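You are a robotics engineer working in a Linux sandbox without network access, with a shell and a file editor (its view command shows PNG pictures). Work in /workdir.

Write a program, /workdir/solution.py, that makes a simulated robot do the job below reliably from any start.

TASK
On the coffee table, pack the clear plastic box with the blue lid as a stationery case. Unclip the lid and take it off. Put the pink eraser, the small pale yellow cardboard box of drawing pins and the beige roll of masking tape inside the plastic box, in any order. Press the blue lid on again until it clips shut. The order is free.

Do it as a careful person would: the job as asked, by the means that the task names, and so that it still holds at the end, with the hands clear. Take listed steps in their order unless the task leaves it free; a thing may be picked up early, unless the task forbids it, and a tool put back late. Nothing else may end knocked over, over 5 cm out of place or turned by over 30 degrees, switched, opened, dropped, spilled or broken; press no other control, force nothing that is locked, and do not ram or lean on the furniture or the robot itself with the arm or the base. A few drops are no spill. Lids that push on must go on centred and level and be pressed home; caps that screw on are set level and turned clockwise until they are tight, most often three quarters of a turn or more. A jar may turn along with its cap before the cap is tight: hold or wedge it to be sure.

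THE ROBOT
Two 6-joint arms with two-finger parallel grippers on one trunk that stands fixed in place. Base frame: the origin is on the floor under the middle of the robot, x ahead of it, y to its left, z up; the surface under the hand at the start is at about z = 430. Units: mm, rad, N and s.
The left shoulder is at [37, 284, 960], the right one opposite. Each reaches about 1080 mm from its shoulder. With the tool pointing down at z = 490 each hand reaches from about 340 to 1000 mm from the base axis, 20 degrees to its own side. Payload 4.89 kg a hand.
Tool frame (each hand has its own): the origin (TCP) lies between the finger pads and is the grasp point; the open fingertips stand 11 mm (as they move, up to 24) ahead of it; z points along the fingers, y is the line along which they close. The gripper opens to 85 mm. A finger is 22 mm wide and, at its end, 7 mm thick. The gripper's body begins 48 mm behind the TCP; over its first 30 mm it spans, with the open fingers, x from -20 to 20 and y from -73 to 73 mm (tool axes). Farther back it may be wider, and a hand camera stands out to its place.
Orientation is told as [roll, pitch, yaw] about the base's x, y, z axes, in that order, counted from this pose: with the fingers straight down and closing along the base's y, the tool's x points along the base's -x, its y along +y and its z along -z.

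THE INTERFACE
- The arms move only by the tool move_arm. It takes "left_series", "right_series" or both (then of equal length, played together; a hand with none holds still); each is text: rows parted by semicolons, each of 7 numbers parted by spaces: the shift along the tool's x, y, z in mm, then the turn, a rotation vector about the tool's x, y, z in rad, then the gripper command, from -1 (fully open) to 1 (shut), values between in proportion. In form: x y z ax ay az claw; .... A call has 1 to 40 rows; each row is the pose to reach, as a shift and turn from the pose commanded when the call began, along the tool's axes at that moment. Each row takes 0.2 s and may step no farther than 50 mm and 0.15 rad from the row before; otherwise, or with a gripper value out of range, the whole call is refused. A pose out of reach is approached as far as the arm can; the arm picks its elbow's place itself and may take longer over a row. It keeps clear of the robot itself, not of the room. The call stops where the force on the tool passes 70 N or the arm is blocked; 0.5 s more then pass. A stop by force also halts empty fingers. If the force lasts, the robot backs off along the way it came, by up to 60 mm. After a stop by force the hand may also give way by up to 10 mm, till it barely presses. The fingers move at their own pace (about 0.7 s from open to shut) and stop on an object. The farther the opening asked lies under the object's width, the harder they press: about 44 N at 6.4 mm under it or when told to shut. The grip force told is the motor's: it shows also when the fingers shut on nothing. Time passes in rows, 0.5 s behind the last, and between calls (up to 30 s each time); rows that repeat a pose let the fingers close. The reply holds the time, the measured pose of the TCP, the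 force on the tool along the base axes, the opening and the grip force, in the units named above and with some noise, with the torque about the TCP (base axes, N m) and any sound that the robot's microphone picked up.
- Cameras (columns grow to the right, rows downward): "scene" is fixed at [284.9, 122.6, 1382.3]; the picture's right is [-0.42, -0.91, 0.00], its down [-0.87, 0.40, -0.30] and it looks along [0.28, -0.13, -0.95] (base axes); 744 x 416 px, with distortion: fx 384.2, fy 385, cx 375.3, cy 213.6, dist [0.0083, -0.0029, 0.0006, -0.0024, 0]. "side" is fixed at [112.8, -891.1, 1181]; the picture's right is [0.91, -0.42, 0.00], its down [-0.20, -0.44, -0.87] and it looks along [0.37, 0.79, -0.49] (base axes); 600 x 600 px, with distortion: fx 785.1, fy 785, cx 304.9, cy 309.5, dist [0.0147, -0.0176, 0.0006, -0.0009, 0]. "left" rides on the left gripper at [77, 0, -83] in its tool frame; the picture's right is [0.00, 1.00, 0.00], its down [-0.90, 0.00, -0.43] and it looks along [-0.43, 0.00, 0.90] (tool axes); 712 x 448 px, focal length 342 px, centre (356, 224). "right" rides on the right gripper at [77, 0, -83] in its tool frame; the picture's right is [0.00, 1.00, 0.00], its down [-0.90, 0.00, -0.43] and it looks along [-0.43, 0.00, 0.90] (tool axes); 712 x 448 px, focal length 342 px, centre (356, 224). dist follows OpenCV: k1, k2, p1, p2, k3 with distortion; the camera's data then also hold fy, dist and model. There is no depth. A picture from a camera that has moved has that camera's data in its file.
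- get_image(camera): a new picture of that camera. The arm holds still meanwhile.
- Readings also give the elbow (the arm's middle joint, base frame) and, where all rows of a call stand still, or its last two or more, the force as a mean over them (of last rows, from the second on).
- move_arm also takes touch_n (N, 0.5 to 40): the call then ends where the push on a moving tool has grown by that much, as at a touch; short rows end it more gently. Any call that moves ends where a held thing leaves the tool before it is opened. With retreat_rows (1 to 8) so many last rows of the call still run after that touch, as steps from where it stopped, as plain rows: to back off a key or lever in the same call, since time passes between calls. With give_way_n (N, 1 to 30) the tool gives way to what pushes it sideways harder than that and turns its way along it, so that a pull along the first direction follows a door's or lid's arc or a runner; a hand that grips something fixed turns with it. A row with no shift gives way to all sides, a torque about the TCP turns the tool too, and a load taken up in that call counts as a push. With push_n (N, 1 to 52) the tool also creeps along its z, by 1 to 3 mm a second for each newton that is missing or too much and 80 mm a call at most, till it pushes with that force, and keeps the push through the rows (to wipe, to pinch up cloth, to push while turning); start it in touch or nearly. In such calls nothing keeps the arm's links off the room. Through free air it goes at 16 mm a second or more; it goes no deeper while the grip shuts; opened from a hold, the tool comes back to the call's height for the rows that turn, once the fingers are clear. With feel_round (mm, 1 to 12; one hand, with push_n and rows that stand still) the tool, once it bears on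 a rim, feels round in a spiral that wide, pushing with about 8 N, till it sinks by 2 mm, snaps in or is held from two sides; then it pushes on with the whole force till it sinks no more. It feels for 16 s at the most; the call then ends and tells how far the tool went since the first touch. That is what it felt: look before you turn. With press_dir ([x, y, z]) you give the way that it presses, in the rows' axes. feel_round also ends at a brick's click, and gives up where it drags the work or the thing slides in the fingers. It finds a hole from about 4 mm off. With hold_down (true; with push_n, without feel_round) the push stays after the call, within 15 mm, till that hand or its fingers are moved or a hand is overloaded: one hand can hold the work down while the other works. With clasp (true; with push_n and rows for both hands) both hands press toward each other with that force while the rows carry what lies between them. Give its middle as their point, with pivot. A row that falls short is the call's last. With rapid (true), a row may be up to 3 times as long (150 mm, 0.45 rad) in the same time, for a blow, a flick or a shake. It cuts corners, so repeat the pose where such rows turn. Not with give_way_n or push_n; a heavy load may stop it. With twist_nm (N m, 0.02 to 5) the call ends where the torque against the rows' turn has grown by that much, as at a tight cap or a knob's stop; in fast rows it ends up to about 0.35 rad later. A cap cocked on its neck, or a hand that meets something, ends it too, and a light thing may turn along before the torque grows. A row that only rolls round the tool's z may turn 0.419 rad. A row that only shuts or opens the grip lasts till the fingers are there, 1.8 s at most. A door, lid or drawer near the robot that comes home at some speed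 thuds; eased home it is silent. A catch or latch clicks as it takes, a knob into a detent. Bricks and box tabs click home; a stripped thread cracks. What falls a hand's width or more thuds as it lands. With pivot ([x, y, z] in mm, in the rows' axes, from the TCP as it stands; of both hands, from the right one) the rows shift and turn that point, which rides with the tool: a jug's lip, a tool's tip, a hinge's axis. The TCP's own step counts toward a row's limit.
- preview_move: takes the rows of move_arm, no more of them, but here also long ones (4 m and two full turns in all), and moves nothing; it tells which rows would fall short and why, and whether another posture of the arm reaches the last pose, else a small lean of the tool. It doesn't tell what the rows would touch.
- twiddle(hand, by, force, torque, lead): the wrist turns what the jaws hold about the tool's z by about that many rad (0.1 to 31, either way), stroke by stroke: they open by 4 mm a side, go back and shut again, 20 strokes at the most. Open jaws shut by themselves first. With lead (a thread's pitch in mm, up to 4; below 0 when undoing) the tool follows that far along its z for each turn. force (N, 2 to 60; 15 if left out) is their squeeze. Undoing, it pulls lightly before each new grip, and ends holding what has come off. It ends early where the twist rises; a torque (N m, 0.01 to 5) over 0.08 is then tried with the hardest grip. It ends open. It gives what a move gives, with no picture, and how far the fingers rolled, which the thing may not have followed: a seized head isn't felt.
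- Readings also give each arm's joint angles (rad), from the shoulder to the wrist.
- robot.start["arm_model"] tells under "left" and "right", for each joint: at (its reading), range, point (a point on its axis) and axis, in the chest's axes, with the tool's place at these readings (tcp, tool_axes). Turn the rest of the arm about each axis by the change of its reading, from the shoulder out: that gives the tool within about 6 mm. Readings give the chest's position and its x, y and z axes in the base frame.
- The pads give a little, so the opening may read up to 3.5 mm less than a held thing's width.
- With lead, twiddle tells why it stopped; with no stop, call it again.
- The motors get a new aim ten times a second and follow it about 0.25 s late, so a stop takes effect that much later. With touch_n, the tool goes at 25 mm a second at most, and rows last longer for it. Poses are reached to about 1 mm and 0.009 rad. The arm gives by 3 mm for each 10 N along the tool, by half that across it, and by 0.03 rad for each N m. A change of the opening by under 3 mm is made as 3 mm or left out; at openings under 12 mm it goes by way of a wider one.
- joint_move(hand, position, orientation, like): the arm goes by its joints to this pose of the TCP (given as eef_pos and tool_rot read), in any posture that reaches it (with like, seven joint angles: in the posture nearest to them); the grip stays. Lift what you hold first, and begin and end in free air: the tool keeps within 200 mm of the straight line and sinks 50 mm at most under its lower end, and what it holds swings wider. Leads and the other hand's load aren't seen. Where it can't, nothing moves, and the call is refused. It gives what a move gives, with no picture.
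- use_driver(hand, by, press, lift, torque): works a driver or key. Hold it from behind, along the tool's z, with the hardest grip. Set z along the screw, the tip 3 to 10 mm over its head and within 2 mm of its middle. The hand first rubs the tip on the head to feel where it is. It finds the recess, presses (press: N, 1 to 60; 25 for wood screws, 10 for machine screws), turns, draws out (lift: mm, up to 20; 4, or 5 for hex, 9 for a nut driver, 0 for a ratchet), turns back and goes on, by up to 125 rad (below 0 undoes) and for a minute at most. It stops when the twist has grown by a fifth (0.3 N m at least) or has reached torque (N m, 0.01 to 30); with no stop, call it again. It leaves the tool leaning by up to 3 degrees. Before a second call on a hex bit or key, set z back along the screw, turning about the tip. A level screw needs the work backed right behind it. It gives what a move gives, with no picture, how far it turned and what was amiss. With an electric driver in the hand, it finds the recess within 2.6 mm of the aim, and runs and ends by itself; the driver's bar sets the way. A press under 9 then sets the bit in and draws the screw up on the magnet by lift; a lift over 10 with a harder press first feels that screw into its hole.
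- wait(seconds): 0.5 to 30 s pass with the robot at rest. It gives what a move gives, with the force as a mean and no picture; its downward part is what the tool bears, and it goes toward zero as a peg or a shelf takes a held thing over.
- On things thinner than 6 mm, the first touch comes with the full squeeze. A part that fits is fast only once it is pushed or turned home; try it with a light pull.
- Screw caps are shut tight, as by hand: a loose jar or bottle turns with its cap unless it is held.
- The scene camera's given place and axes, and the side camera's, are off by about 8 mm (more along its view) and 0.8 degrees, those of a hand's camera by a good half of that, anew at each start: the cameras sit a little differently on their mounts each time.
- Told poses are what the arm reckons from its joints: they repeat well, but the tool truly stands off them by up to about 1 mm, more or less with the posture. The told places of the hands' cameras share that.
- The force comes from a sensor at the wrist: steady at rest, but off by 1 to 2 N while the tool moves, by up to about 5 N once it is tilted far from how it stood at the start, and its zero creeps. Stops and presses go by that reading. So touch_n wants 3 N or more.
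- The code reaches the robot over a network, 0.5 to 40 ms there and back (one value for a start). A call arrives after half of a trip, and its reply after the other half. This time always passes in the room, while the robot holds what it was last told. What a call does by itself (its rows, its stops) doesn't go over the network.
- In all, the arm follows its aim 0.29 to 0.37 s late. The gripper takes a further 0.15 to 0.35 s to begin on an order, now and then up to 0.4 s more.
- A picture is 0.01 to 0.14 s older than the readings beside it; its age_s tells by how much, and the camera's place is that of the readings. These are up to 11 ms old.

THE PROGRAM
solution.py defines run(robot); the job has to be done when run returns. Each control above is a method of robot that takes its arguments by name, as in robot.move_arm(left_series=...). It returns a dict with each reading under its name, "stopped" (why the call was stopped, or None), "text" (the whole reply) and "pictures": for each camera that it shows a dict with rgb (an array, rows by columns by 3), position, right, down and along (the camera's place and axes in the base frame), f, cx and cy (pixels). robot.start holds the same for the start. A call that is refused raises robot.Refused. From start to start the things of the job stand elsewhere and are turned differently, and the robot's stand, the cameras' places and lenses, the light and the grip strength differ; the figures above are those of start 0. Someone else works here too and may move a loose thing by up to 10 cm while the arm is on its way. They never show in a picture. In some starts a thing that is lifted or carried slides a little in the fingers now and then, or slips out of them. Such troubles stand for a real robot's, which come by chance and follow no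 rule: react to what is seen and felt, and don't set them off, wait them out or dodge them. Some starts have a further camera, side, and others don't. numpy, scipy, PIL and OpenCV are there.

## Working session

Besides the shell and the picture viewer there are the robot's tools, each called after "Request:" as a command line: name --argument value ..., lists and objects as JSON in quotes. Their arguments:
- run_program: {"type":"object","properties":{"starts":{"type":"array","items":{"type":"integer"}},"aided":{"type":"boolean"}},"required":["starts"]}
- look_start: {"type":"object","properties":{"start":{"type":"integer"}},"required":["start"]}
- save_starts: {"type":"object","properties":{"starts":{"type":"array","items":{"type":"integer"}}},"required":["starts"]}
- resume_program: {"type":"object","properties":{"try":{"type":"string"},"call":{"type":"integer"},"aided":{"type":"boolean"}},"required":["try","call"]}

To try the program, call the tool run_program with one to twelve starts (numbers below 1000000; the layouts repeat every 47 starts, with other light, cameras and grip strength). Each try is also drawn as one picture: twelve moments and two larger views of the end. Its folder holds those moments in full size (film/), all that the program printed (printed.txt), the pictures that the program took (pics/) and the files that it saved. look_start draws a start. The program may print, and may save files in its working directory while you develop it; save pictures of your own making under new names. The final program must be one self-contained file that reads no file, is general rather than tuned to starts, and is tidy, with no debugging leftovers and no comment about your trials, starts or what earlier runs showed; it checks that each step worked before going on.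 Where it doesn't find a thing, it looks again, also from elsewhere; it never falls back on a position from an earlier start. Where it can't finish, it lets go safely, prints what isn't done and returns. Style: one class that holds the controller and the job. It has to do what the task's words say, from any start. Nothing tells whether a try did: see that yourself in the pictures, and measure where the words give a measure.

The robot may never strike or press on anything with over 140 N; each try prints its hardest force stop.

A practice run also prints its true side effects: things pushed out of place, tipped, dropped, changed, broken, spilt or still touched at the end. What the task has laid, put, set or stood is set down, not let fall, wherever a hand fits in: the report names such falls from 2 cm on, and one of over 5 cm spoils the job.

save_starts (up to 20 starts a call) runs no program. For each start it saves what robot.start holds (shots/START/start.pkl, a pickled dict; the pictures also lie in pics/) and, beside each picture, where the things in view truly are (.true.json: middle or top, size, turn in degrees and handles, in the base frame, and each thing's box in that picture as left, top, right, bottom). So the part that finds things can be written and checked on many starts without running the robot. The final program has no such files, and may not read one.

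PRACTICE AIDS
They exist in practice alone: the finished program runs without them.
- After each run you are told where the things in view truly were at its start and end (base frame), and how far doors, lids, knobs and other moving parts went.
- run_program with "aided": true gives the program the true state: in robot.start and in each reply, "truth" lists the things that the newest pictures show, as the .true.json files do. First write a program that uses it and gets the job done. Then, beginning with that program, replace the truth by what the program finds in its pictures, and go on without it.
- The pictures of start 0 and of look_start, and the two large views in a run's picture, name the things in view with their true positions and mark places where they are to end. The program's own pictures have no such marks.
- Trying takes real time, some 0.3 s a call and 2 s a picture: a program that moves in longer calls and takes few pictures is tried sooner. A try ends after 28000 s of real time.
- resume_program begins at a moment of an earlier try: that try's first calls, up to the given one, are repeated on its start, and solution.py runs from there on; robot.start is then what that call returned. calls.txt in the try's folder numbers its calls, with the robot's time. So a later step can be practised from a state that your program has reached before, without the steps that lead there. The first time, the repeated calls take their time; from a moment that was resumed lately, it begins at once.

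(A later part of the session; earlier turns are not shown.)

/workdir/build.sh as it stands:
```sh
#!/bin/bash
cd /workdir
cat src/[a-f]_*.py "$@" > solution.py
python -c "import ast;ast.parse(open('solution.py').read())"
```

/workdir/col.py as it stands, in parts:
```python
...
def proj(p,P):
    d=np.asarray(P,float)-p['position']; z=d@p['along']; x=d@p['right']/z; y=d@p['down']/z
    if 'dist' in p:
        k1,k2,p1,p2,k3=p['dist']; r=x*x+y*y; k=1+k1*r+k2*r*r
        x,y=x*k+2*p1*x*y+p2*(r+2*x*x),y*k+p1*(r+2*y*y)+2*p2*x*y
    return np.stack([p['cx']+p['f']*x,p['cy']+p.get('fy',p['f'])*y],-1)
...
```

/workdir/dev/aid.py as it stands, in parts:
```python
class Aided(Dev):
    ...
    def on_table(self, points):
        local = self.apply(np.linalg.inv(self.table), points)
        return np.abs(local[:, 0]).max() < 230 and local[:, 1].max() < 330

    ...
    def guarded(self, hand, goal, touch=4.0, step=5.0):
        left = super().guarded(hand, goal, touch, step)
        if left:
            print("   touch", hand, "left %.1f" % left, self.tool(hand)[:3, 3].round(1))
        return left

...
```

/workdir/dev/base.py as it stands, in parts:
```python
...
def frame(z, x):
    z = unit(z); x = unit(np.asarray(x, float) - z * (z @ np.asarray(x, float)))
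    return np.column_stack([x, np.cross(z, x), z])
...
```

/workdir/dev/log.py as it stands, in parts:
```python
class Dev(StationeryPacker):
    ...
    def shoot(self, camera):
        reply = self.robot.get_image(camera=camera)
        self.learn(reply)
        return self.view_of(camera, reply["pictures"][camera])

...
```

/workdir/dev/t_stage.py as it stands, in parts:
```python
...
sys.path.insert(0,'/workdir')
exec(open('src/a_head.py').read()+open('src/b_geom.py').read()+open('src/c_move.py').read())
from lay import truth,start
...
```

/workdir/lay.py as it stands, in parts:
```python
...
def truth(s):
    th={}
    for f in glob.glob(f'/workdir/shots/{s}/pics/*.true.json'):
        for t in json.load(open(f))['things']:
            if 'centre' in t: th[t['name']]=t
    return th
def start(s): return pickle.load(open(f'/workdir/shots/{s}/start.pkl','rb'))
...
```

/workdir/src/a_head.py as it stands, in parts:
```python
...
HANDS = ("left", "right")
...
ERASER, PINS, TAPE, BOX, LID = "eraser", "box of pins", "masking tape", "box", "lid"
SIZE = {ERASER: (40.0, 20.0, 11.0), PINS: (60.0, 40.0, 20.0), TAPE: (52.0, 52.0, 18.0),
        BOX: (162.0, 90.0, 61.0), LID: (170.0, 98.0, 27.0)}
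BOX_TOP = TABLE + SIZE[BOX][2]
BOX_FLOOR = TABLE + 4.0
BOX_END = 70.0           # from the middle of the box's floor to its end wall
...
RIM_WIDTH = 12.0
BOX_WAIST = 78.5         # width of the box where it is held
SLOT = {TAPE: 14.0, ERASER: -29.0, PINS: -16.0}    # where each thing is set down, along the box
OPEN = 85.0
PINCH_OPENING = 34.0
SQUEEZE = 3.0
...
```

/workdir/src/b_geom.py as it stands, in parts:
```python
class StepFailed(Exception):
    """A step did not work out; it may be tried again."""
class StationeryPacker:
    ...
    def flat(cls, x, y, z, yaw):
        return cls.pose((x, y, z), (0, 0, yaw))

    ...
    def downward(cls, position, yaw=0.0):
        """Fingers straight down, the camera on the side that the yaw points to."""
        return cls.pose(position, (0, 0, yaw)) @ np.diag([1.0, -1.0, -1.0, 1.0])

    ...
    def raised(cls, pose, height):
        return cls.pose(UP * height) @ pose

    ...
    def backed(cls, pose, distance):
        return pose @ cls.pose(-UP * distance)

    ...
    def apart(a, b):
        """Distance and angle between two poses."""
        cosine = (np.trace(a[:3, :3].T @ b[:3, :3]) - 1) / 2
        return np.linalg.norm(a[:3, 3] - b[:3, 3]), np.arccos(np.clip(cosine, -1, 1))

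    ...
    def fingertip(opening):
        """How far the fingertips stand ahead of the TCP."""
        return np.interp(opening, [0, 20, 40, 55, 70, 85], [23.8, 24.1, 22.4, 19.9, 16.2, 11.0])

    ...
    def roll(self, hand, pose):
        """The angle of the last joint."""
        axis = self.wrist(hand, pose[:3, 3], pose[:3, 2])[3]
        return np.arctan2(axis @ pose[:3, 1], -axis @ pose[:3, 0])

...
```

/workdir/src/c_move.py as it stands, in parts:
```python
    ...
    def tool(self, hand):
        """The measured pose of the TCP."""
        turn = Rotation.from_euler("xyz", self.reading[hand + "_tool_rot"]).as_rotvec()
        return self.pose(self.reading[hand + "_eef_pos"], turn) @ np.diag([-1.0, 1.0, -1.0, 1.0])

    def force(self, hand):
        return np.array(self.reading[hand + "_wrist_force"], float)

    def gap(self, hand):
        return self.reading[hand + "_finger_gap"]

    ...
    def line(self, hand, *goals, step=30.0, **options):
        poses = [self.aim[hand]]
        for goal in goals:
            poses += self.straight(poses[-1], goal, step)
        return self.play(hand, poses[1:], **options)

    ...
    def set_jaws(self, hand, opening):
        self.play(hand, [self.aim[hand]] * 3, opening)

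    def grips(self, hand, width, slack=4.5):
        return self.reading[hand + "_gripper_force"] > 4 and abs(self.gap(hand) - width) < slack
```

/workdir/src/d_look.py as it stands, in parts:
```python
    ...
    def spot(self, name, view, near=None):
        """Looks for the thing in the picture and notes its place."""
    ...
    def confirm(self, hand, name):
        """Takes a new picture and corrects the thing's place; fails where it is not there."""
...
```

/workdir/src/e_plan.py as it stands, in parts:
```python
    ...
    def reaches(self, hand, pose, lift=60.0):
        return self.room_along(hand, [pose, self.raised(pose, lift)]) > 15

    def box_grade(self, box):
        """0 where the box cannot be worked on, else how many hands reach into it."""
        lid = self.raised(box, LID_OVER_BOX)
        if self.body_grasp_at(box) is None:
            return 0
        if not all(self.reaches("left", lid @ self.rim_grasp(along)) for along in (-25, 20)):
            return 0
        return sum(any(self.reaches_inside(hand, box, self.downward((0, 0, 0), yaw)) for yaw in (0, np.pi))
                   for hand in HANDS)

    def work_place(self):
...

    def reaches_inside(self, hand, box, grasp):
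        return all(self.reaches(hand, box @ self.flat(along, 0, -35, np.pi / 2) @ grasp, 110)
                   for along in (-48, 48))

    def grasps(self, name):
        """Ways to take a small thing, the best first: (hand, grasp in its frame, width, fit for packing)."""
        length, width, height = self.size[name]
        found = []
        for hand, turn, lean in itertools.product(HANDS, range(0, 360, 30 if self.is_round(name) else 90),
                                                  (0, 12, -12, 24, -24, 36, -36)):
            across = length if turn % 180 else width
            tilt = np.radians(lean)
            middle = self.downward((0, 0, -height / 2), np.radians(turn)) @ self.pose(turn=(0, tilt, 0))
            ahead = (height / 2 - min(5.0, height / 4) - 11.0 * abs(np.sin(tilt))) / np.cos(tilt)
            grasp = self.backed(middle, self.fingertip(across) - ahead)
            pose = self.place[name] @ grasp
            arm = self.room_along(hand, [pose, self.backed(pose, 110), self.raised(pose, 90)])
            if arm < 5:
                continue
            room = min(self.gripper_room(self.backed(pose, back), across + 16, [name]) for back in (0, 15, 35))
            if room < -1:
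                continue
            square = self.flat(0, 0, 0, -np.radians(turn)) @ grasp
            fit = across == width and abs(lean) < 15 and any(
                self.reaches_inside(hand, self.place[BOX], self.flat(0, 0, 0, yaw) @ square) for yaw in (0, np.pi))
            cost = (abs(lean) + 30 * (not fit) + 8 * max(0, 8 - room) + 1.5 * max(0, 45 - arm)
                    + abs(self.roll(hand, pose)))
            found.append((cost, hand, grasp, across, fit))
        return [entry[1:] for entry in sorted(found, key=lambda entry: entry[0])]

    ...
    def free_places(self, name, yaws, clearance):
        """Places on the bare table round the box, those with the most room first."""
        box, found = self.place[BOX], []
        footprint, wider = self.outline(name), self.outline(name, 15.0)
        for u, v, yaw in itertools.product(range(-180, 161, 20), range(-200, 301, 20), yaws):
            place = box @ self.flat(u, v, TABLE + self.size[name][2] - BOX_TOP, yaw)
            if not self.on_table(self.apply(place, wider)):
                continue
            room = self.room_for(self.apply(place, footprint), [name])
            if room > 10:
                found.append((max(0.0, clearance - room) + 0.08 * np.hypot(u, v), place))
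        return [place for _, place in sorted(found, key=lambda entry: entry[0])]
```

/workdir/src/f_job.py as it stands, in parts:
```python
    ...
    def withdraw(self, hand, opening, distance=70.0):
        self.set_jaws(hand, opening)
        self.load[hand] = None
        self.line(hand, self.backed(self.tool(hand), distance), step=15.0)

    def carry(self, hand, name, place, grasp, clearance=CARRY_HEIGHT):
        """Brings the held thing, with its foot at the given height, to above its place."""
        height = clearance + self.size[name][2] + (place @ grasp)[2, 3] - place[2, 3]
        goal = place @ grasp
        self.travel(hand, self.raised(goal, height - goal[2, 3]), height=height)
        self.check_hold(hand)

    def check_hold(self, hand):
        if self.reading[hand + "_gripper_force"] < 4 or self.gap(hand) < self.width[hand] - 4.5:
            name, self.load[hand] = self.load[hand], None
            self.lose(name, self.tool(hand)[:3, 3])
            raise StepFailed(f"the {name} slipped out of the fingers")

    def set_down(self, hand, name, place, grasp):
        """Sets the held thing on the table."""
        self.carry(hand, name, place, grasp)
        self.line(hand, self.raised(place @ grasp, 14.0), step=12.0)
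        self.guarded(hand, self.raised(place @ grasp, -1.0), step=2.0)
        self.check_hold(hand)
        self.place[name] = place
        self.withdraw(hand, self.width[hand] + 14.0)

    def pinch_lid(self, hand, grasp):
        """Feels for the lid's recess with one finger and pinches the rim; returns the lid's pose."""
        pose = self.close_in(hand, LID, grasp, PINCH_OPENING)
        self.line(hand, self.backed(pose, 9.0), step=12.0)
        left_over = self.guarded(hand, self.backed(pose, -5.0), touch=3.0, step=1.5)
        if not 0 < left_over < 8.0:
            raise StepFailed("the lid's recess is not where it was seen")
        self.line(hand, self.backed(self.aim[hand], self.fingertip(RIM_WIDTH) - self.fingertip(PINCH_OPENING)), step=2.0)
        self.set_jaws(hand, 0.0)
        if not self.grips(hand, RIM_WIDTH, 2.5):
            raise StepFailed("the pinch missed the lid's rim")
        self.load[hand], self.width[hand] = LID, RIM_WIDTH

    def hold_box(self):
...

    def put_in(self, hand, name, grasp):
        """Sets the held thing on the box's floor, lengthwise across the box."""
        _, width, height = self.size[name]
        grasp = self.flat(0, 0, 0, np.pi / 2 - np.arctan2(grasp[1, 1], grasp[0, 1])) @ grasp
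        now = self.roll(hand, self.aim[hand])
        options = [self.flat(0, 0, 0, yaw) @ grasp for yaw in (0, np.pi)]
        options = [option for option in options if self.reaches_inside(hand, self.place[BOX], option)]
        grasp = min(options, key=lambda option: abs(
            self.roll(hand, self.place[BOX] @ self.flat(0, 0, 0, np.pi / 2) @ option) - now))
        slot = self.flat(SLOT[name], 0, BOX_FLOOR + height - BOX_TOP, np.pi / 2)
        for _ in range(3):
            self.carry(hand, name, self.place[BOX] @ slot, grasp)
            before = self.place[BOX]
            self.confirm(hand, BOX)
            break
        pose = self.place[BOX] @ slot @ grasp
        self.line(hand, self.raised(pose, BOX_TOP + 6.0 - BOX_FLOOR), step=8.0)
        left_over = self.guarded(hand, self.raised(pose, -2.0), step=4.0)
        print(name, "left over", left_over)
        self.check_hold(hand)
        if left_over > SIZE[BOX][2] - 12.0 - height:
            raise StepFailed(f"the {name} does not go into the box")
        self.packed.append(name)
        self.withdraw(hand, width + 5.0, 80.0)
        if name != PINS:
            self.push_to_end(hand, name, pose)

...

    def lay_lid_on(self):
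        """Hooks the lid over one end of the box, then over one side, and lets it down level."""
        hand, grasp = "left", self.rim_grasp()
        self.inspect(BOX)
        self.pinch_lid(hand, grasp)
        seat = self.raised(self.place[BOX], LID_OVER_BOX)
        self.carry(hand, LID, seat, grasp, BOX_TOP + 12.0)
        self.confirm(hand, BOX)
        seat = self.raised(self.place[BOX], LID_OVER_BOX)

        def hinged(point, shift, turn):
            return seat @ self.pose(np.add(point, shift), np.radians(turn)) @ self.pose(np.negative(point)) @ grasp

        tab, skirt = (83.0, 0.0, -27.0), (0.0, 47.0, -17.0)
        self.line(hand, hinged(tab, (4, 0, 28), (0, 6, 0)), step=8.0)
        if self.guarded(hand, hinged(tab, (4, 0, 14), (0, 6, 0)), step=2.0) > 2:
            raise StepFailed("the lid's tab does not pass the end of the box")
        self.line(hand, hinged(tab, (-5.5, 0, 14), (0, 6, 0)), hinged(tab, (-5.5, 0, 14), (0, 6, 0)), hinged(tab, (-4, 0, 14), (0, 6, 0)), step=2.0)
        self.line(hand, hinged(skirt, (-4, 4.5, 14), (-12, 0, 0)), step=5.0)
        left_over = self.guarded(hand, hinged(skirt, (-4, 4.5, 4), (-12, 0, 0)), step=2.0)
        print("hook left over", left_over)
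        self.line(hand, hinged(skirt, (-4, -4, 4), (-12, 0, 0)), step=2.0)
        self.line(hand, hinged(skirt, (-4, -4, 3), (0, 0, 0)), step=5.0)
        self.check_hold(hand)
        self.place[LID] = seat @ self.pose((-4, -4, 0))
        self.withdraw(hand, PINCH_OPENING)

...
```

Request:
run_program --starts '[0,7]' --aided true

```text
start 0: the program ran to its end; ended at 202 s after 121 calls; force stops 0; side effects: desk pin box is still touched; picture: runs/016_start0/film.png
truly, at the start (base frame, mm): food box middle [644.0, -63.0, 460.0], turned -135.0 degrees; pink eraser middle [790.0, -119.0, 435.0], turned 116.0 degrees; drawing pin box middle [564.0, 16.0, 440.0], turned -146.0 degrees; masking tape roll middle [477.0, 157.0, 439.0], turned -19.0 degrees; tied bunch of tulips middle [940.0, -319.0, 678.0], turned -135.0 degrees; frosted candle glass middle [866.0, -365.0, 472.0], turned -135.0 degrees; glass jar with ribbon middle [940.0, -319.0, 521.0], turned -160.0 degrees; lid middle [644.0, -63.0, 489.0], turned -135.0 degrees; hearth-side leaf support middle [734.0, -214.0, 395.0], slid to 0.0 (shut 0.0, open 150.0); round silver tray middle [975.0, -326.0, 441.0], turned -135.0 degrees; hearth-side table leaf middle [629.0, -319.0, 298.0], turned to -0.0 degrees (shut 0.0, open 90.0); marble coaster middle [1053.0, -283.0, 462.0], turned -103.0 degrees
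truly, at the end (base frame, mm): food box middle [630.0, -78.0, 460.0], turned -135.0 degrees; pink eraser middle [606.0, -102.0, 439.0], turned 135.0 degrees; food box top [630.0, -78.0, 434.0], turned -135.0 degrees; drawing pin box middle [637.0, -70.0, 517.0], turned 135.0 degrees; masking tape roll middle [660.0, -46.0, 443.0], turned -52.0 degrees; lid middle [686.0, -244.0, 443.0], turned -135.0 degrees; hearth-side leaf support middle [734.0, -214.0, 395.0], slid to 0.0 (shut 0.0, open 150.0); hearth-side table leaf middle [629.0, -319.0, 298.0], turned to -0.0 degrees (shut 0.0, open 90.0); frosted candle glass middle [866.0, -365.0, 472.0], turned -135.0 degrees; glass jar with ribbon middle [940.0, -319.0, 521.0], turned -160.0 degrees; round silver tray middle [975.0, -326.0, 441.0], turned -135.0 degrees; tied bunch of tulips middle [940.0, -319.0, 678.0], turned -135.0 degrees
truly, parts that move: hearth-side leaf support slides from 0 (shut) to 150 (open) mm: 0 at the start, 0 to 0 on the way, 0 at the end; hearth-side table leaf turns from 0 (shut) to 90 (open) degrees: -0 at the start, -0 to -0 on the way, -0 at the end
   touch left left 3.8 [595.9 -49.7 516.8]
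   t96.7 heard: pop
carry left lid gap 12.2 44.4
t103 carried box [644. -62.] y45 | lid (-100 -159) y-180 t1 z516-535 | mask (37 273) y-64 t0 z430-448 | eras (63 -144) y71 t0 z430-441 | box  (-1 112) y169 t0 z430-450
carry left masking tape gap 52.1 16.3
   touch left left 3.8 [654.  -52.6 460.7]
masking tape left over 3.8340052764005783
t153 after masking tape box [648. -58.] y45 | lid (-105 -158) y-180 t3 z430-457 | mask (44 1) y-96 t0 z434-452 | eras (57 -144) y71 t0 z430-441 | box  (-7 112) y169 t0 z430-450
carry right eraser gap 19.4 9.7
   touch right left 2.1 [628.5 -79.2 460.5]
eraser left over 2.053346617362971
   touch right left 7.9 [623.6 -82.6 462.4]
t189 after eraser box [630. -78.] y45 | lid (-78 -157) y-180 t3 z430-457 | mask (44 1) y-97 t0 z434-452 | eras (-34 0) y90 t0 z434-445 | box  (20 113) y169 t0 z430-450
carry right box of pins gap 39.5 11.7
FAILED the box has moved ['run', 'run', 'pack', 'put_in', 'put_in', 'confirm']
t202 end box [630. -78.] y45 | lid (-78 -157) y-180 t3 z430-457 | mask (44 1) y-97 t0 z434-452 | eras (-34 0) y90 t0 z434-445 | box  (11 1) y90 t0 z507-527

start 7: the program ran to its end; ended at 109 s after 66 calls; force stops 0; side effects: food box/cap is still touched; picture: runs/016_start7/film.png
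truly, at the start (base frame, mm): food box middle [706.0, -71.0, 460.0], turned -135.0 degrees; pink eraser middle [858.0, -116.0, 435.0], turned 97.0 degrees; drawing pin box middle [482.0, 1.0, 440.0], turned 109.0 degrees; masking tape roll middle [750.0, 148.0, 439.0], turned 53.0 degrees; lid middle [706.0, -71.0, 489.0], turned -135.0 degrees; tied bunch of tulips middle [1002.0, -327.0, 678.0], turned -135.0 degrees; frosted candle glass middle [928.0, -373.0, 472.0], turned -135.0 degrees; glass jar with ribbon middle [1002.0, -327.0, 521.0], turned -160.0 degrees; hearth-side table leaf middle [699.0, -319.0, 298.0], turned to -0.0 degrees (shut 0.0, open 90.0)
truly, at the end (base frame, mm): food box middle [707.0, -70.0, 460.0], turned -135.0 degrees; pink eraser middle [858.0, -116.0, 435.0], turned 97.0 degrees; food box top [707.0, -70.0, 434.0], turned -135.0 degrees; drawing pin box middle [482.0, 1.0, 440.0], turned 109.0 degrees; masking tape roll middle [750.0, 148.0, 439.0], turned 53.0 degrees; lid middle [578.0, 147.0, 456.0], turned -131.0 degrees; hearth-side table leaf middle [699.0, -319.0, 298.0], turned to -0.0 degrees (shut 0.0, open 90.0); frosted candle glass middle [928.0, -373.0, 472.0], turned -135.0 degrees; glass jar with ribbon middle [1002.0, -327.0, 521.0], turned -160.0 degrees
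truly, parts that move: hearth-side table leaf turns from 0 (shut) to 90 (open) degrees: -0 at the start, -0 to -0 on the way, -0 at the end
   touch left left 4.8 [659.2 -57.5 517.8]
   t98.4 heard: pop
carry left lid gap 12.0 42.7
t105 carried box [707. -70.] y45 | lid (60 240) y-180 t1 z515-534 | mask (185 124) y8 t0 z430-448 | eras (74 -139) y52 t0 z430-441 | box  (-109 209) y64 t0 z430-450
   t109.0 stopped in row 8 (left hand): the held thing left the tool; the commanded pose is now the measured one
   touch left left 0.9 [532.3 154.2 475.4]
FAILED the lid slipped out of the fingers ['run', 'run', 'take_lid_off', 'set_down', 'check_hold']
t109 end box [707. -70.] y45 | lid (62 245) y-176 t20 z431-480 | mask (185 124) y8 t0 z430-448 | eras (74 -139) y52 t0 z430-441 | box  (-109 209) y64 t0 z430-450
```

View /workdir/runs/016_start0/film.png

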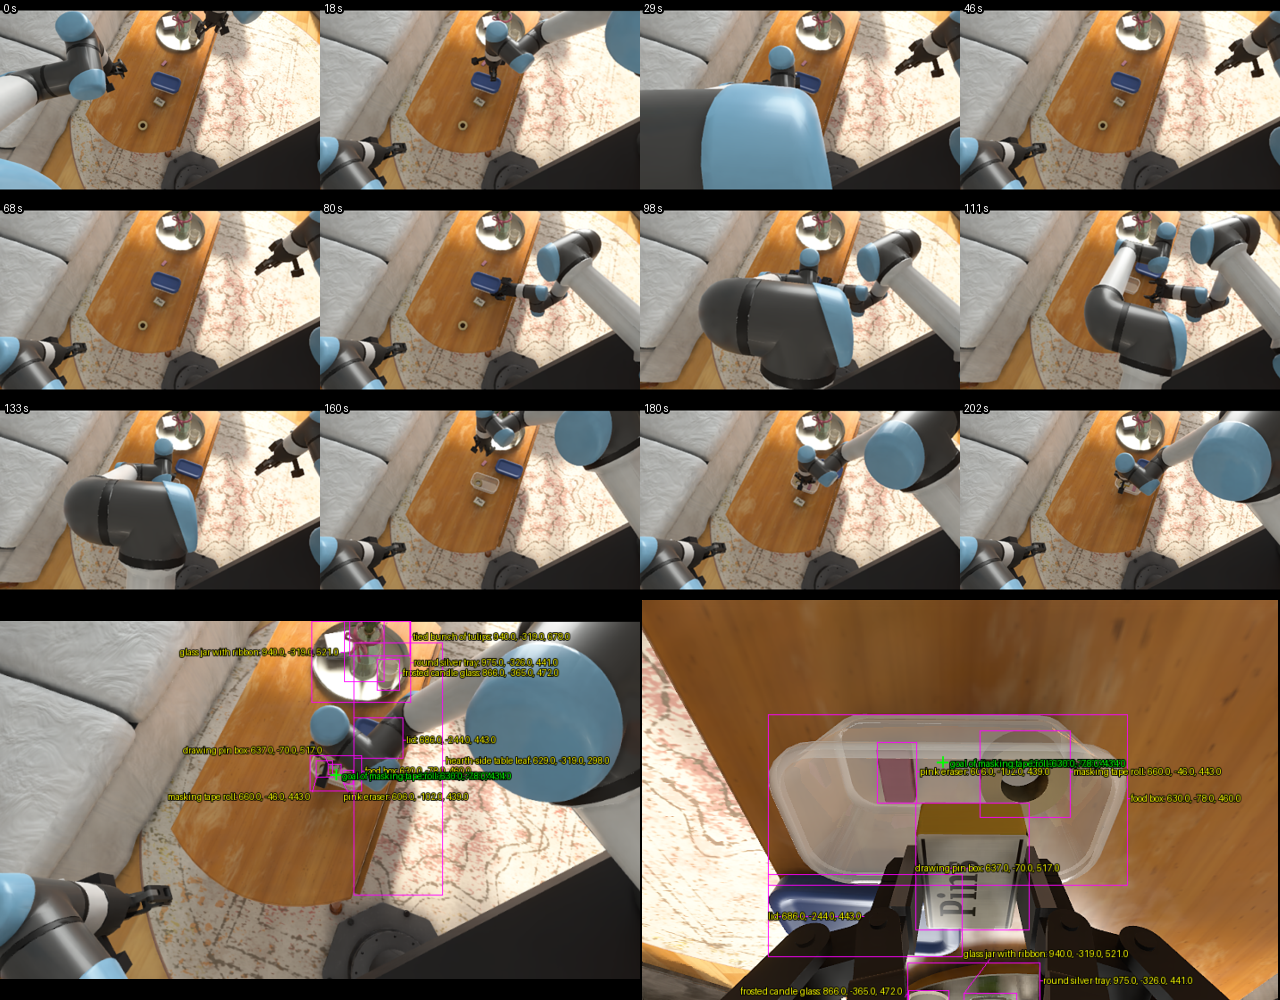

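```bash
cd /workdir && ls runs/016_start0 runs/016_start0/pics | grep -v json | tr '\n' ' '; cat mont.py
```

```text
runs/016_start0: calls.txt film film.png pics printed.txt solution.py views.pkl  runs/016_start0/pics: 000_left.png 000_right.png 000_scene.png 000_side.png 003_scene.png 007_right.png 010_right.png 014_right.png 021_left.png 025_left.png 029_left.png 031_left.png 035_right.png 037_right.png 040_right.png 042_right.png 044_right.png 048_left.png 050_left.png 056_right.png 064_left.png 066_left.png 077_left.png 089_left.png 092_left.png 098_left.png 111_left.png 115_right.png 117_right.png 123_right.png 135_right.png 138_right.png 140_right.png 146_right.png 147_left.png 148_right.png import sys,cv2,numpy as np
cols=int(sys.argv[1]); sc=float(sys.argv[2])
ims=[]
for f in sys.argv[3:]:
    im=cv2.imread(f); im=cv2.resize(im,None,fx=sc,fy=sc,interpolation=cv2.INTER_AREA if sc<1 else cv2.INTER_CUBIC)
    cv2.putText(im,f.split('/')[-1][:-4],(5,20),0,0.6,(0,0,255),2); ims.append(im)
H=max(i.shape[0] for i in ims);W=max(i.shape[1] for i in ims)
ims=[np.pad(i,((0,H-i.shape[0]),(0,W-i.shape[1]),(0,0))) for i in ims]
while len(ims)%cols: ims.append(np.zeros_like(ims[0]))
cv2.imwrite('/workdir/v/m.png',np.vstack([np.hstack(ims[i:i+cols]) for i in range(0,len(ims),cols)]))
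```

```bash
cd /workdir/runs/016_start0/pics && python /workdir/mont.py 3 0.85 056_right.png 064_left.png 066_left.png 077_left.png 089_left.png 092_left.png 098_left.png 111_left.png 115_right.png 117_right.png 123_right.png 135_right.png
```

```text
(no output)
```

View /workdir/v/m.png

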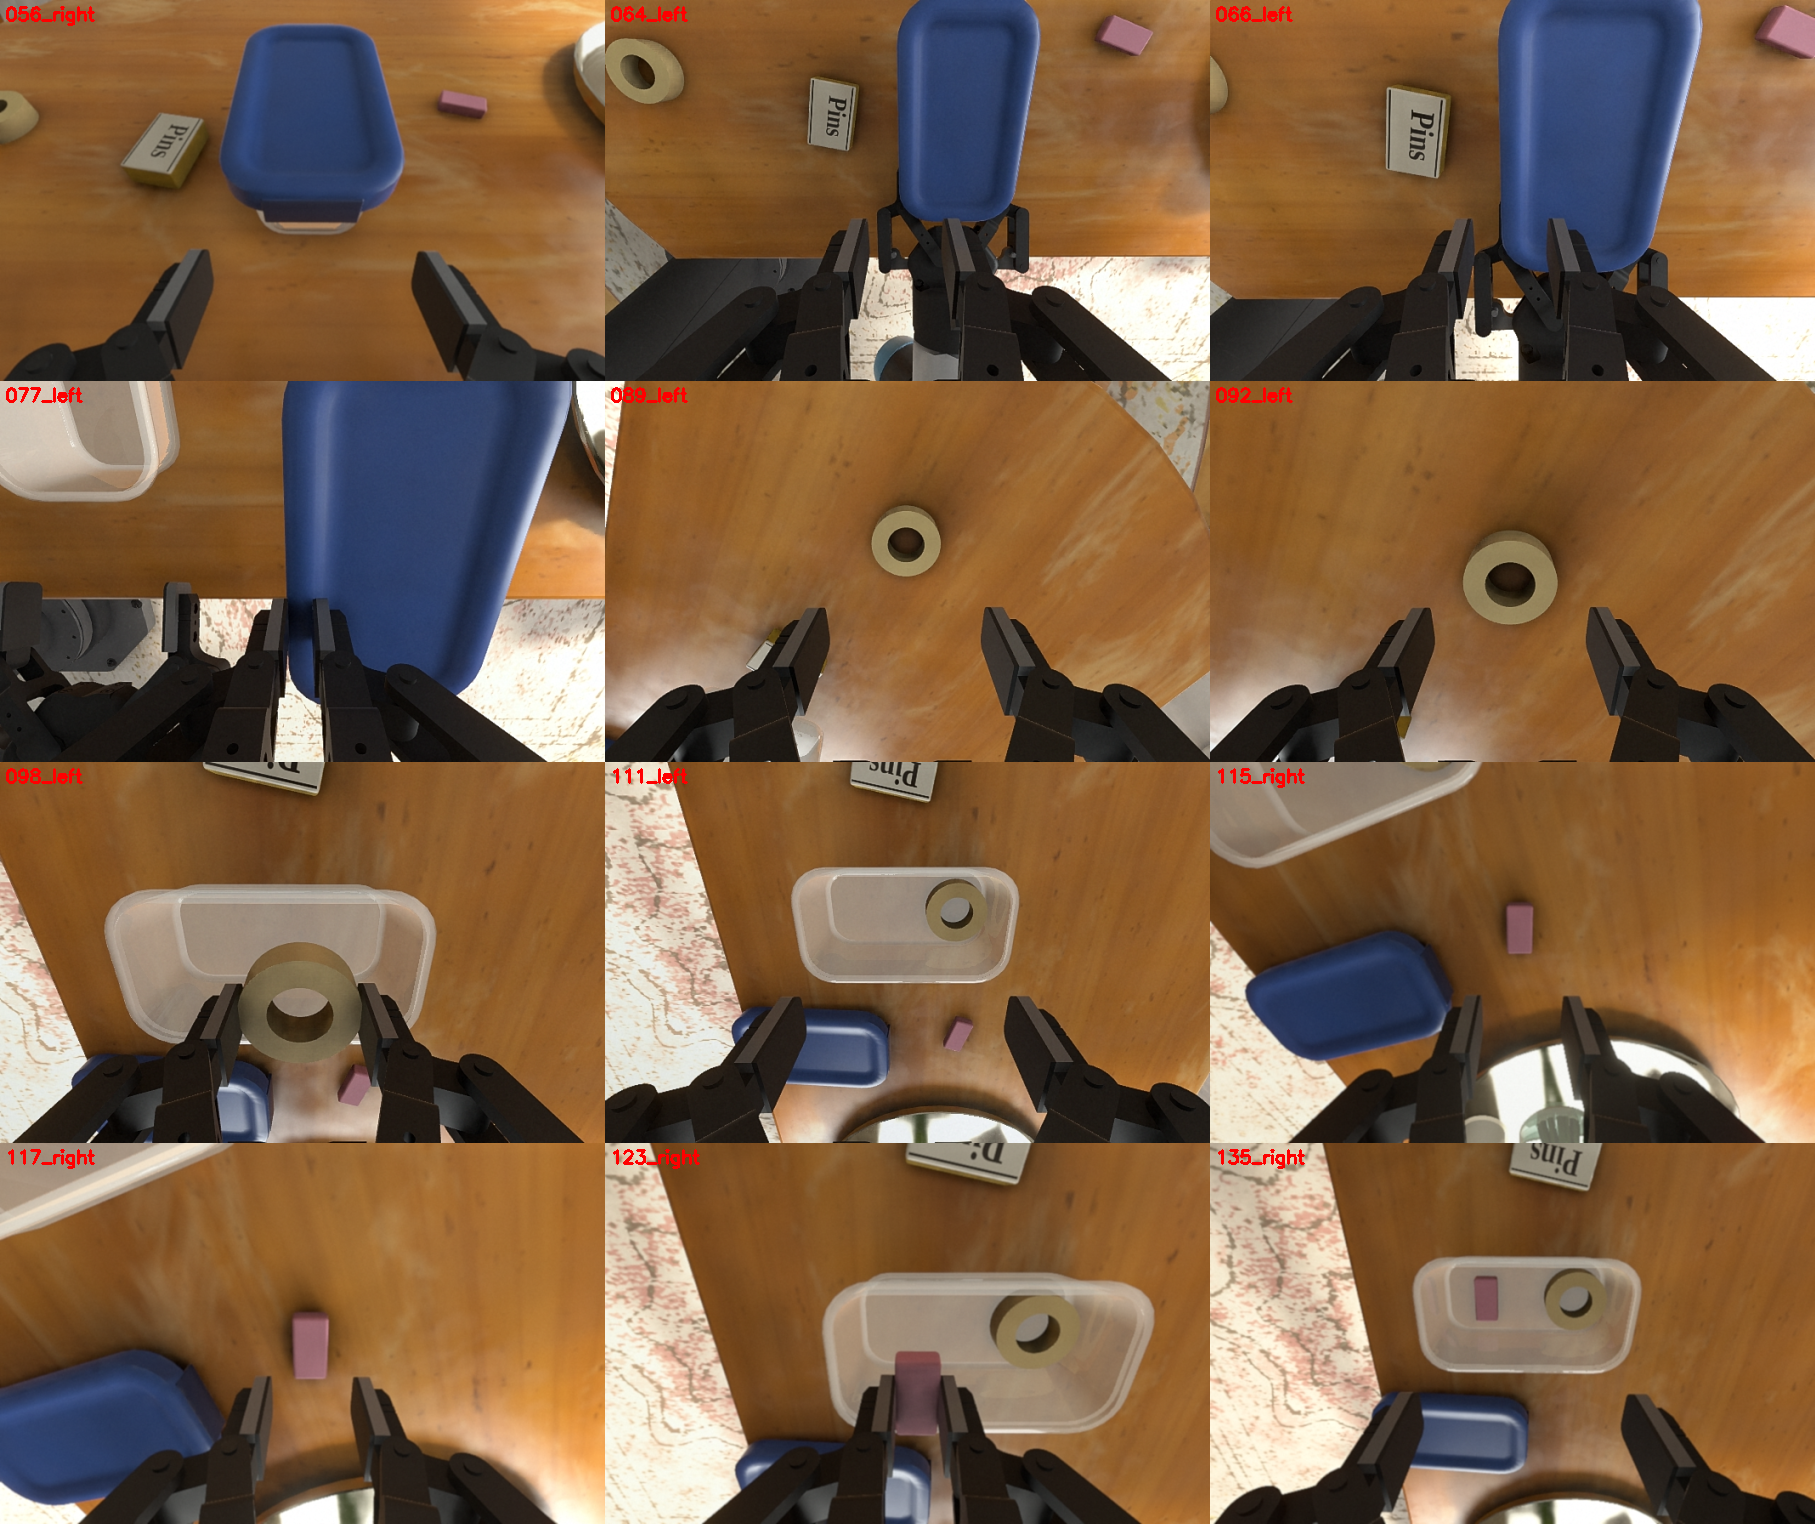

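```bash
cd /workdir && cat > top.py <<'EOF'
from col import *
import sys
ims=[]
for s in map(int,sys.argv[2:]):
    d=start(s); th=truth(s); b=th['food box']; a=np.radians(b['yaw']+180); u=np.array([np.cos(a),np.sin(a),0]); v=np.array([-u[1],u[0],0])
    g=np.mgrid[-400:400:2.,-700:600:2.]; P=np.array([*b['centre'][:2],430])-g[0][...,None]*u+g[1][...,None]*-v
    p=d['pictures'][sys.argv[1]]; m=proj(p,P).astype(np.float32); im=cv2.remap(p['rgb'],m[...,0],m[...,1],cv2.INTER_LINEAR)[...,::-1].copy()
    for k in range(0,400,50): cv2.line(im,(0,k),(10,k),(0,0,255),1)
    cv2.putText(im,str(s),(12,20),0,0.6,(255,0,0),2); ims.append(im)
cv2.imwrite('v/m.png',np.vstack([np.hstack(ims[i:i+3]) for i in range(0,len(ims),3)]))
EOF
python top.py side 0 13 15 43 9 23 7 3 1
```

```text
(no output)
```

View /workdir/v/m.png

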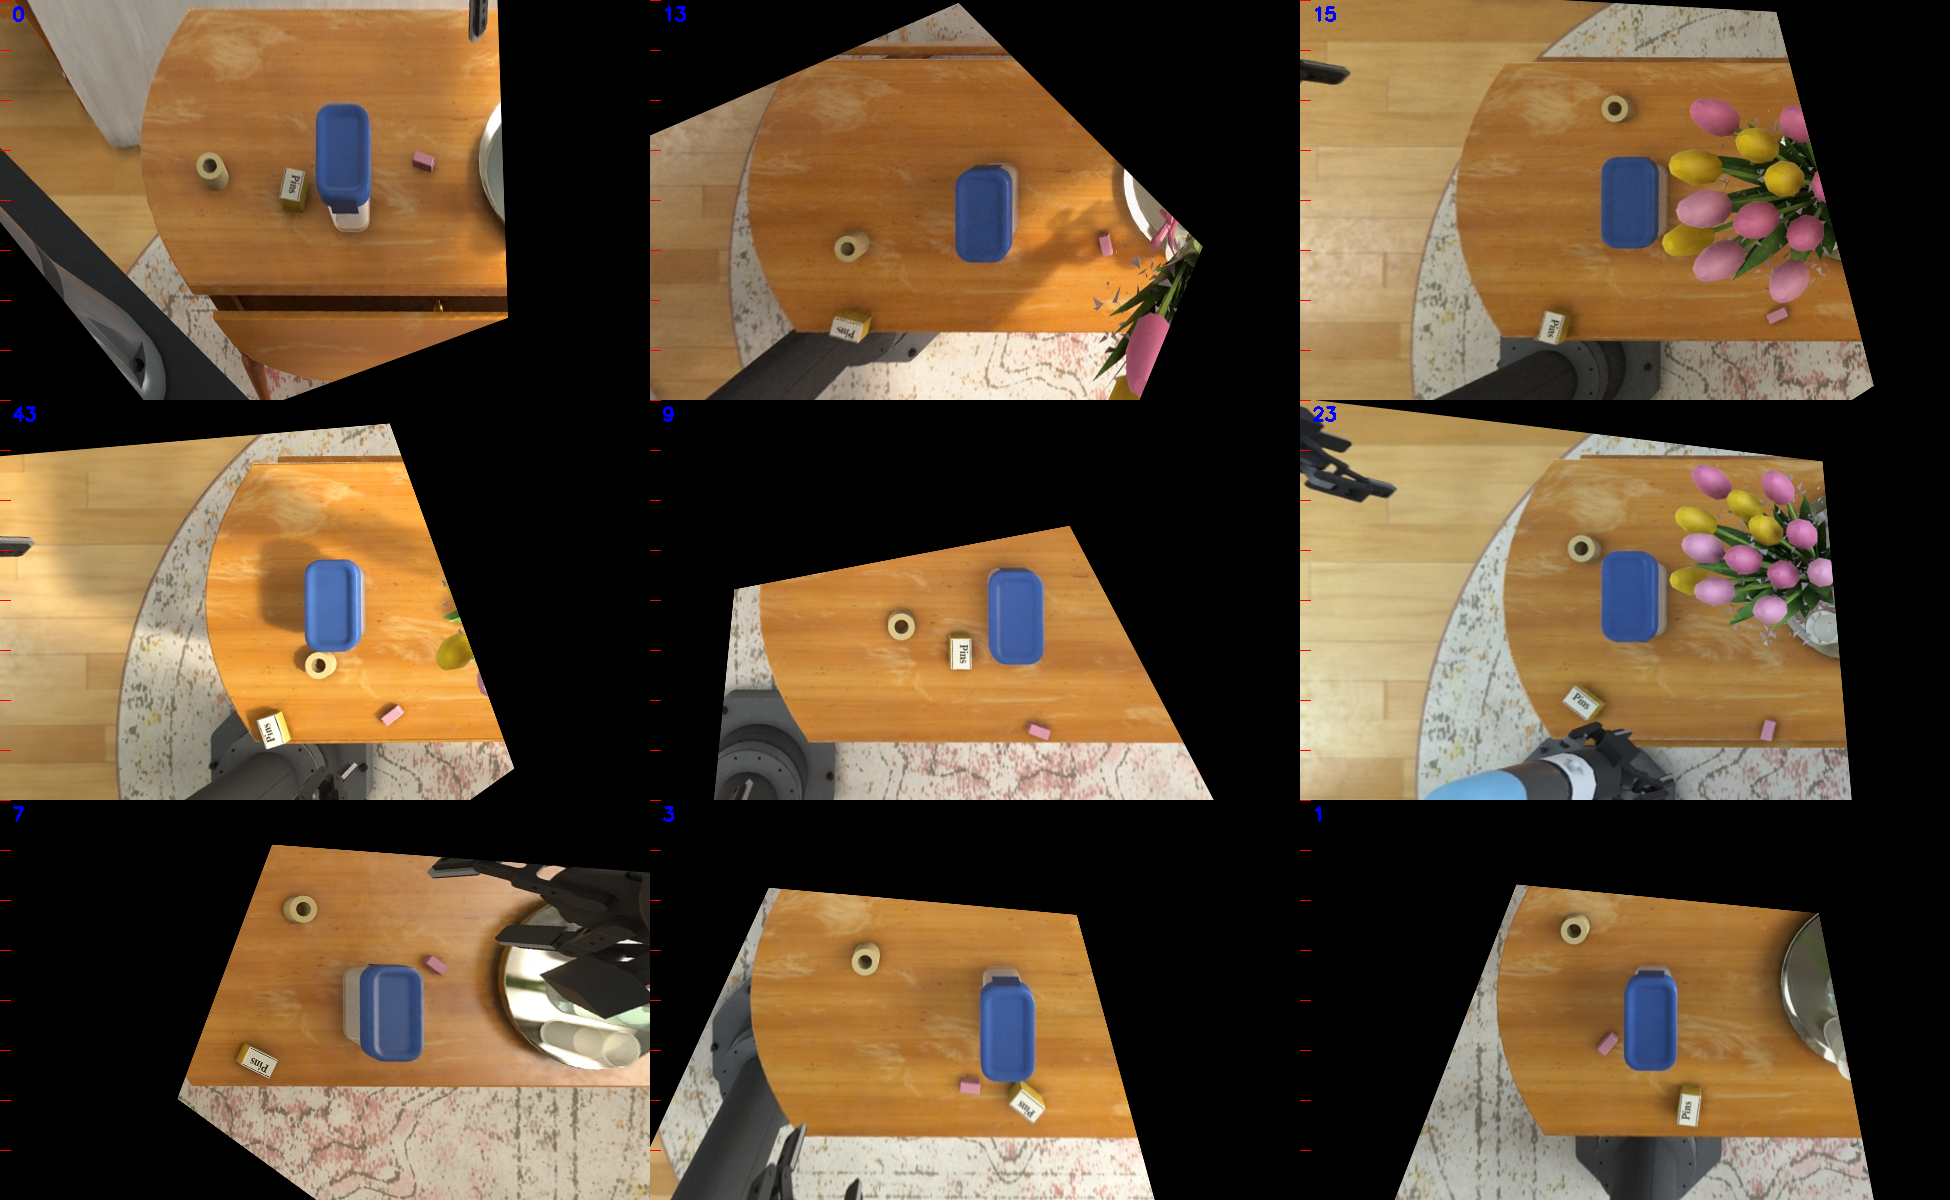

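```bash
cd /workdir && python - <<'EOF'
from lay import *
for s in range(47):
    th=truth(s); b=th['food box']; a=np.radians(b['yaw']+180); c=np.array(b['centre'][:2]); u=np.array([np.cos(a),np.sin(a)]); v=np.array([-u[1],u[0]])
    o=f'{s} {c} '
    for n in ('round silver tray','glass jar with ribbon','hearth-side table leaf','frosted candle glass','marble coaster'):
        if n in th: d=np.array(th[n]['centre'][:2])-c; o+=f' {n[:8]} ({d@u:.0f},{d@v:.0f})'
    print(o, [k for k in th if k not in ('round silver tray','glass jar with ribbon','hearth-side table leaf','frosted candle glass','marble coaster','food box','lid','pink eraser','drawing pin box','masking tape roll','tied bunch of tulips')])
EOF
```

```text
0 [644. -63.]  round si (48,-420) glass ja (28,-390) hearth-s (-192,-170) frosted  (-57,-371) marble c (134,-445) ['hearth-side leaf support']
1 [662. -40.]  glass ja (28,-390) frosted  (-57,-370) []
2 [622. -85.]  round si (48,-420) glass ja (28,-390) frosted  (-57,-371) []
3 [806. -82.]  []
4 [643.   7.]  glass ja (28,-390) frosted  (-57,-371) ['hearth-side leaf support']
5 [821. -97.]  []
6 [774.  21.]  hearth-s (-293,-137) frosted  (-57,-370) []
7 [706. -71.]  glass ja (28,-390) hearth-s (-180,-170) frosted  (-57,-371) []
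8 [863. -68.]  []
9 [904.  33.]  []
10 [714.  81.]  glass ja (28,-390) frosted  (-57,-371) []
11 [786.   8.]  []
12 [588. 136.]  glass ja (28,-390) frosted  (-57,-371) []
13 [779. -55.]  []
14 [683.  41.]  glass ja (28,-390) frosted  (-57,-370) []
15 [693.  31.]  glass ja (28,-390) hearth-s (-293,-202) frosted  (-57,-370) []
16 [642.  82.]  round si (48,-420) glass ja (28,-390) frosted  (-57,-370) marble c (134,-445) []
17 [653.  71.]  glass ja (28,-390) frosted  (-57,-370) []
18 [757.  49.]  frosted  (-57,-369) []
19 [742. -18.]  glass ja (28,-389) frosted  (-57,-369) []
20 [689.  35.]  frosted  (-57,-370) []
21 [644.  80.]  glass ja (28,-390) hearth-s (-293,-272) frosted  (-57,-370) ['hearth-side leaf support']
22 [648.  76.]  glass ja (28,-390) frosted  (-57,-371) []
23 [691. 104.]  glass ja (28,-390) hearth-s (-293,-305) frosted  (-57,-370) []
24 [742.  35.]  glass ja (28,-390) hearth-s (-330,-170) frosted  (-57,-370) []
25 [692.  33.]  []
26 [680. -27.]  glass ja (28,-390) frosted  (-57,-371) []
27 [663.  61.]  glass ja (28,-390) frosted  (-57,-371) []
28 [729. -49.]  glass ja (28,-390) hearth-s (-262,-170) frosted  (-57,-370) []
29 [620. 175.]  round si (48,-420) glass ja (28,-390) frosted  (-57,-370) []
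30 [787.  80.]  glass ja (28,-390) frosted  (-57,-370) []
31 [670.  54.]  round si (48,-420) glass ja (28,-390) hearth-s (-293,-235) frosted  (-57,-371) marble c (133,-445) []
32 [742. -35.]  glass ja (28,-390) hearth-s (-330,-170) frosted  (-57,-371) []
33 [808. -13.]  hearth-s (-293,-40) []
34 [705. -38.]  []
35 [ 668. -110.]  hearth-s (-226,-170) frosted  (-57,-370) []
36 [ 915. -120.]  []
37 [811. -87.]  hearth-s (-293,-35) frosted  (-57,-370) []
38 [656.  68.]  glass ja (28,-390) hearth-s (-293,-255) frosted  (-57,-371) []
39 [688. -90.]  round si (48,-420) glass ja (28,-390) frosted  (-57,-370) []
40 [618. 106.]  round si (48,-420) glass ja (28,-390) frosted  (-57,-370) []
41 [793.  15.]  []
42 [714.  81.]  round si (48,-420) glass ja (28,-390) hearth-s (-293,-272) frosted  (-57,-371) marble c (133,-445) []
43 [616. 108.]  glass ja (28,-390) frosted  (-57,-370) []
44 [741.  54.]  glass ja (28,-390) frosted  (-57,-370) []
45 [655.  69.]  glass ja (28,-390) hearth-s (-293,-256) frosted  (-57,-371) []
46 [609. 185.]  round si (48,-420) glass ja (28,-390) frosted  (-57,-371) ['hearth-side leaf support']
```

```bash
cd /workdir && python - <<'EOF'
s=open('src/a_head.py').read()
s=s.replace('''SLOT = {TAPE: 14.0, ERASER: -29.0, PINS: -16.0}    # where each thing is set down, along the box
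''','''SLOT = {TAPE: (-14.0, 0.0), ERASER: (48.0, -0.35), PINS: (14.5, 0.0)}   # along the box; the hand's lean
''').replace("PINCH_OPENING = 34.0","PINCH_OPENING = 40.0")
open('src/a_head.py','w').write(s)

s=open('src/e_plan.py').read()
s=s.replace('''        return sum(any(self.reaches_inside(hand, box, self.downward((0, 0, 0), yaw)) for yaw in (0, np.pi))
                   for hand in HANDS)
''','''        return sum(bool(self.ways_in(hand, PINS, self.downward((0, 0, 8)), box)) for hand in HANDS)
''')
a=s.index('    def reaches_inside'); b=s.index('    def grasps')
s=s[:a]+'''    def slot(self, name):
        """Where the thing is set down, lengthwise across the box, in the box's frame."""
        _, width, height = self.size[name]
        along, lean = SLOT[name]
        foot = self.pose((along, 0, BOX_FLOOR - BOX_TOP + width / 2 * abs(np.sin(lean))), (0, lean, 0))
        return foot @ self.flat(0, 0, height, np.pi / 2)

    def ways_in(self, hand, name, grasp, box):
        """The grasp, turned so that the fingers close along the box, as far as the arm gets there."""
        square = np.pi / 2 - np.arctan2(grasp[1, 1], grasp[0, 1])
        turned = [self.flat(0, 0, 0, square + half) @ grasp for half in (0, np.pi)]
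        return [way for way in turned if all(
            self.reaches(hand, box @ self.pose((shift, 0, 0)) @ self.slot(name) @ way, 125.0) for shift in (-10, 28 if name == TAPE else 10))]

'''+s[b:]
s=s.replace('''            square = self.flat(0, 0, 0, -np.radians(turn)) @ grasp
            fit = across == width and abs(lean) < 15 and any(
                self.reaches_inside(hand, self.place[BOX], self.flat(0, 0, 0, yaw) @ square) for yaw in (0, np.pi))
''','''            fit = across == width and abs(lean) < 15 and bool(self.ways_in(hand, name, grasp, self.place[BOX]))
''')
s=s.replace("min(5.0, height / 4)","TIP_HEIGHT[name]")
s=s.replace('''found.append((max(0.0, clearance - room) + 0.08 * np.hypot(u, v), place))''','''found.append((max(0.0, clearance - room) + 0.08 * np.hypot(u, v - 40), place))''')
open('src/e_plan.py','w').write(s)
s=open('src/a_head.py').read()
s=s.replace('OPEN = 85.0\n','TIP_HEIGHT = {TAPE: 4.0, ERASER: 3.0, PINS: 8.0}      # of the fingertips over the foot of a held thing\nOPEN = 85.0\n')
open('src/a_head.py','w').write(s)

s=open('src/f_job.py').read()
a=s.index('    def put_in'); b=s.index('    def lay_lid_on')
s=s[:a]+'''    def hover(self, hand, name, place, grasp):
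        """Brings the held thing over its place in the box's frame, following the box if that has moved."""
        for _ in range(4):
            before = self.place[BOX]
            self.carry(hand, name, before @ place, grasp)
            if not self.spot(BOX, self.shoot(hand), before[:3, 3]):
                self.line(hand, self.raised(self.aim[hand], 90.0))
                if not self.spot(BOX, self.shoot(hand), before[:3, 3]):
                    raise StepFailed("the box is no longer where it was")
            elif self.apart(before, self.place[BOX])[0] < 15:
                return
        raise StepFailed("the box does not stay in its place")

    def put_in(self, hand, name, grasp):
        """Sets the held thing on the box's floor."""
        _, width, height = self.size[name]
        slot, now = self.slot(name), self.roll(hand, self.aim[hand])
        grasp = min(self.ways_in(hand, name, grasp, self.place[BOX]),
                    key=lambda way: abs(self.roll(hand, self.place[BOX] @ slot @ way) - now))
        self.hover(hand, name, slot, grasp)
        pose = self.place[BOX] @ slot @ grasp
        self.line(hand, self.raised(pose, BOX_TOP + 6.0 - BOX_FLOOR), step=8.0)
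        left_over = self.guarded(hand, self.raised(pose, -1.0), step=4.0)
        print(name, "left over", left_over)
        self.check_hold(hand)
        if left_over > SIZE[BOX][2] - 12.0 - height:
            raise StepFailed(f"the {name} does not go into the box")
        self.packed.append(name)
        self.withdraw(hand, width + 5.0, 80.0)
        if name == TAPE:
            self.push_to_end(hand, self.yaw(np.linalg.inv(self.place[BOX]) @ pose))

    def push_to_end(self, hand, yaw):
        """Slides the tape to the near end of the box with the shut fingers."""
        box, width = self.place[BOX], self.size[TAPE][1]
        yaw = np.copysign(np.pi / 2, yaw)
        tips = BOX_FLOOR + 6.0 + self.fingertip(0) - BOX_TOP
        start = box @ self.downward((SLOT[TAPE][0] + width / 2 + 15.0, 0, tips), yaw)
        end = box @ self.downward((width + 9.0 - BOX_END, 0, tips), yaw)
        above = self.raised(start, 70.0)
        self.line(hand, above, above, above, above, self.raised(start, 30.0), step=12.0, opening=0.0)
        if self.guarded(hand, start) < 4.0:
            self.guarded(hand, end, step=4.0)
            self.line(hand, self.pose(4.0 * box[:3, 0]) @ self.aim[hand], step=4.0)
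        self.line(hand, self.raised(self.aim[hand], 90.0), step=15.0)

'''+s[b:]
s=s.replace('''        self.line(hand, self.raised(place @ grasp, 14.0), step=12.0)
        self.guarded(hand, self.raised(place @ grasp, -1.0), step=2.0)
''','''        self.line(hand, self.raised(place @ grasp, 14.0), step=12.0)
        self.guarded(hand, self.raised(place @ grasp, 1.2 if name == LID else -1.0), step=2.0)
''')
s=s.replace('''        self.line(hand, self.backed(self.aim[hand], self.fingertip(RIM_WIDTH) - self.fingertip(PINCH_OPENING)), step=2.0)
        self.set_jaws(hand, 0.0)
        if not self.grips(hand, RIM_WIDTH, 2.5):
            raise StepFailed("the pinch missed the lid's rim")
        self.load[hand], self.width[hand] = LID, RIM_WIDTH
''','''        touch = self.tool(hand)
        self.line(hand, self.backed(touch, self.fingertip(RIM_WIDTH) - self.fingertip(PINCH_OPENING) - 0.3), step=2.0)
        z = self.tool(hand)[2, 3]
        self.set_jaws(hand, 0.0)
        print("pinch", touch[2, 3], z, self.tool(hand)[2, 3], self.gap(hand), self.force(hand))
        if not self.grips(hand, RIM_WIDTH, 2.5):
            raise StepFailed("the pinch missed the lid's rim")
        self.load[hand], self.width[hand] = LID, RIM_WIDTH
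''')
s=s.replace('''        self.carry(hand, LID, seat, grasp, BOX_TOP + 12.0)
        self.confirm(hand, BOX)
''','''        self.carry(hand, LID, seat, grasp, BOX_TOP + 12.0)
''')
open('src/f_job.py','w').write(s)
s=open('dev/aid.py').read()
s=s.replace("np.abs(local[:, 0]).max() < 230 and local[:, 1].max() < 330","np.abs(local[:, 0] - 20).max() < 170 and local[:, 1].max() < 270")
open('dev/aid.py','w').write(s)
EOF
./build.sh dev/log.py dev/aid.py
```

```text
(no output)
```

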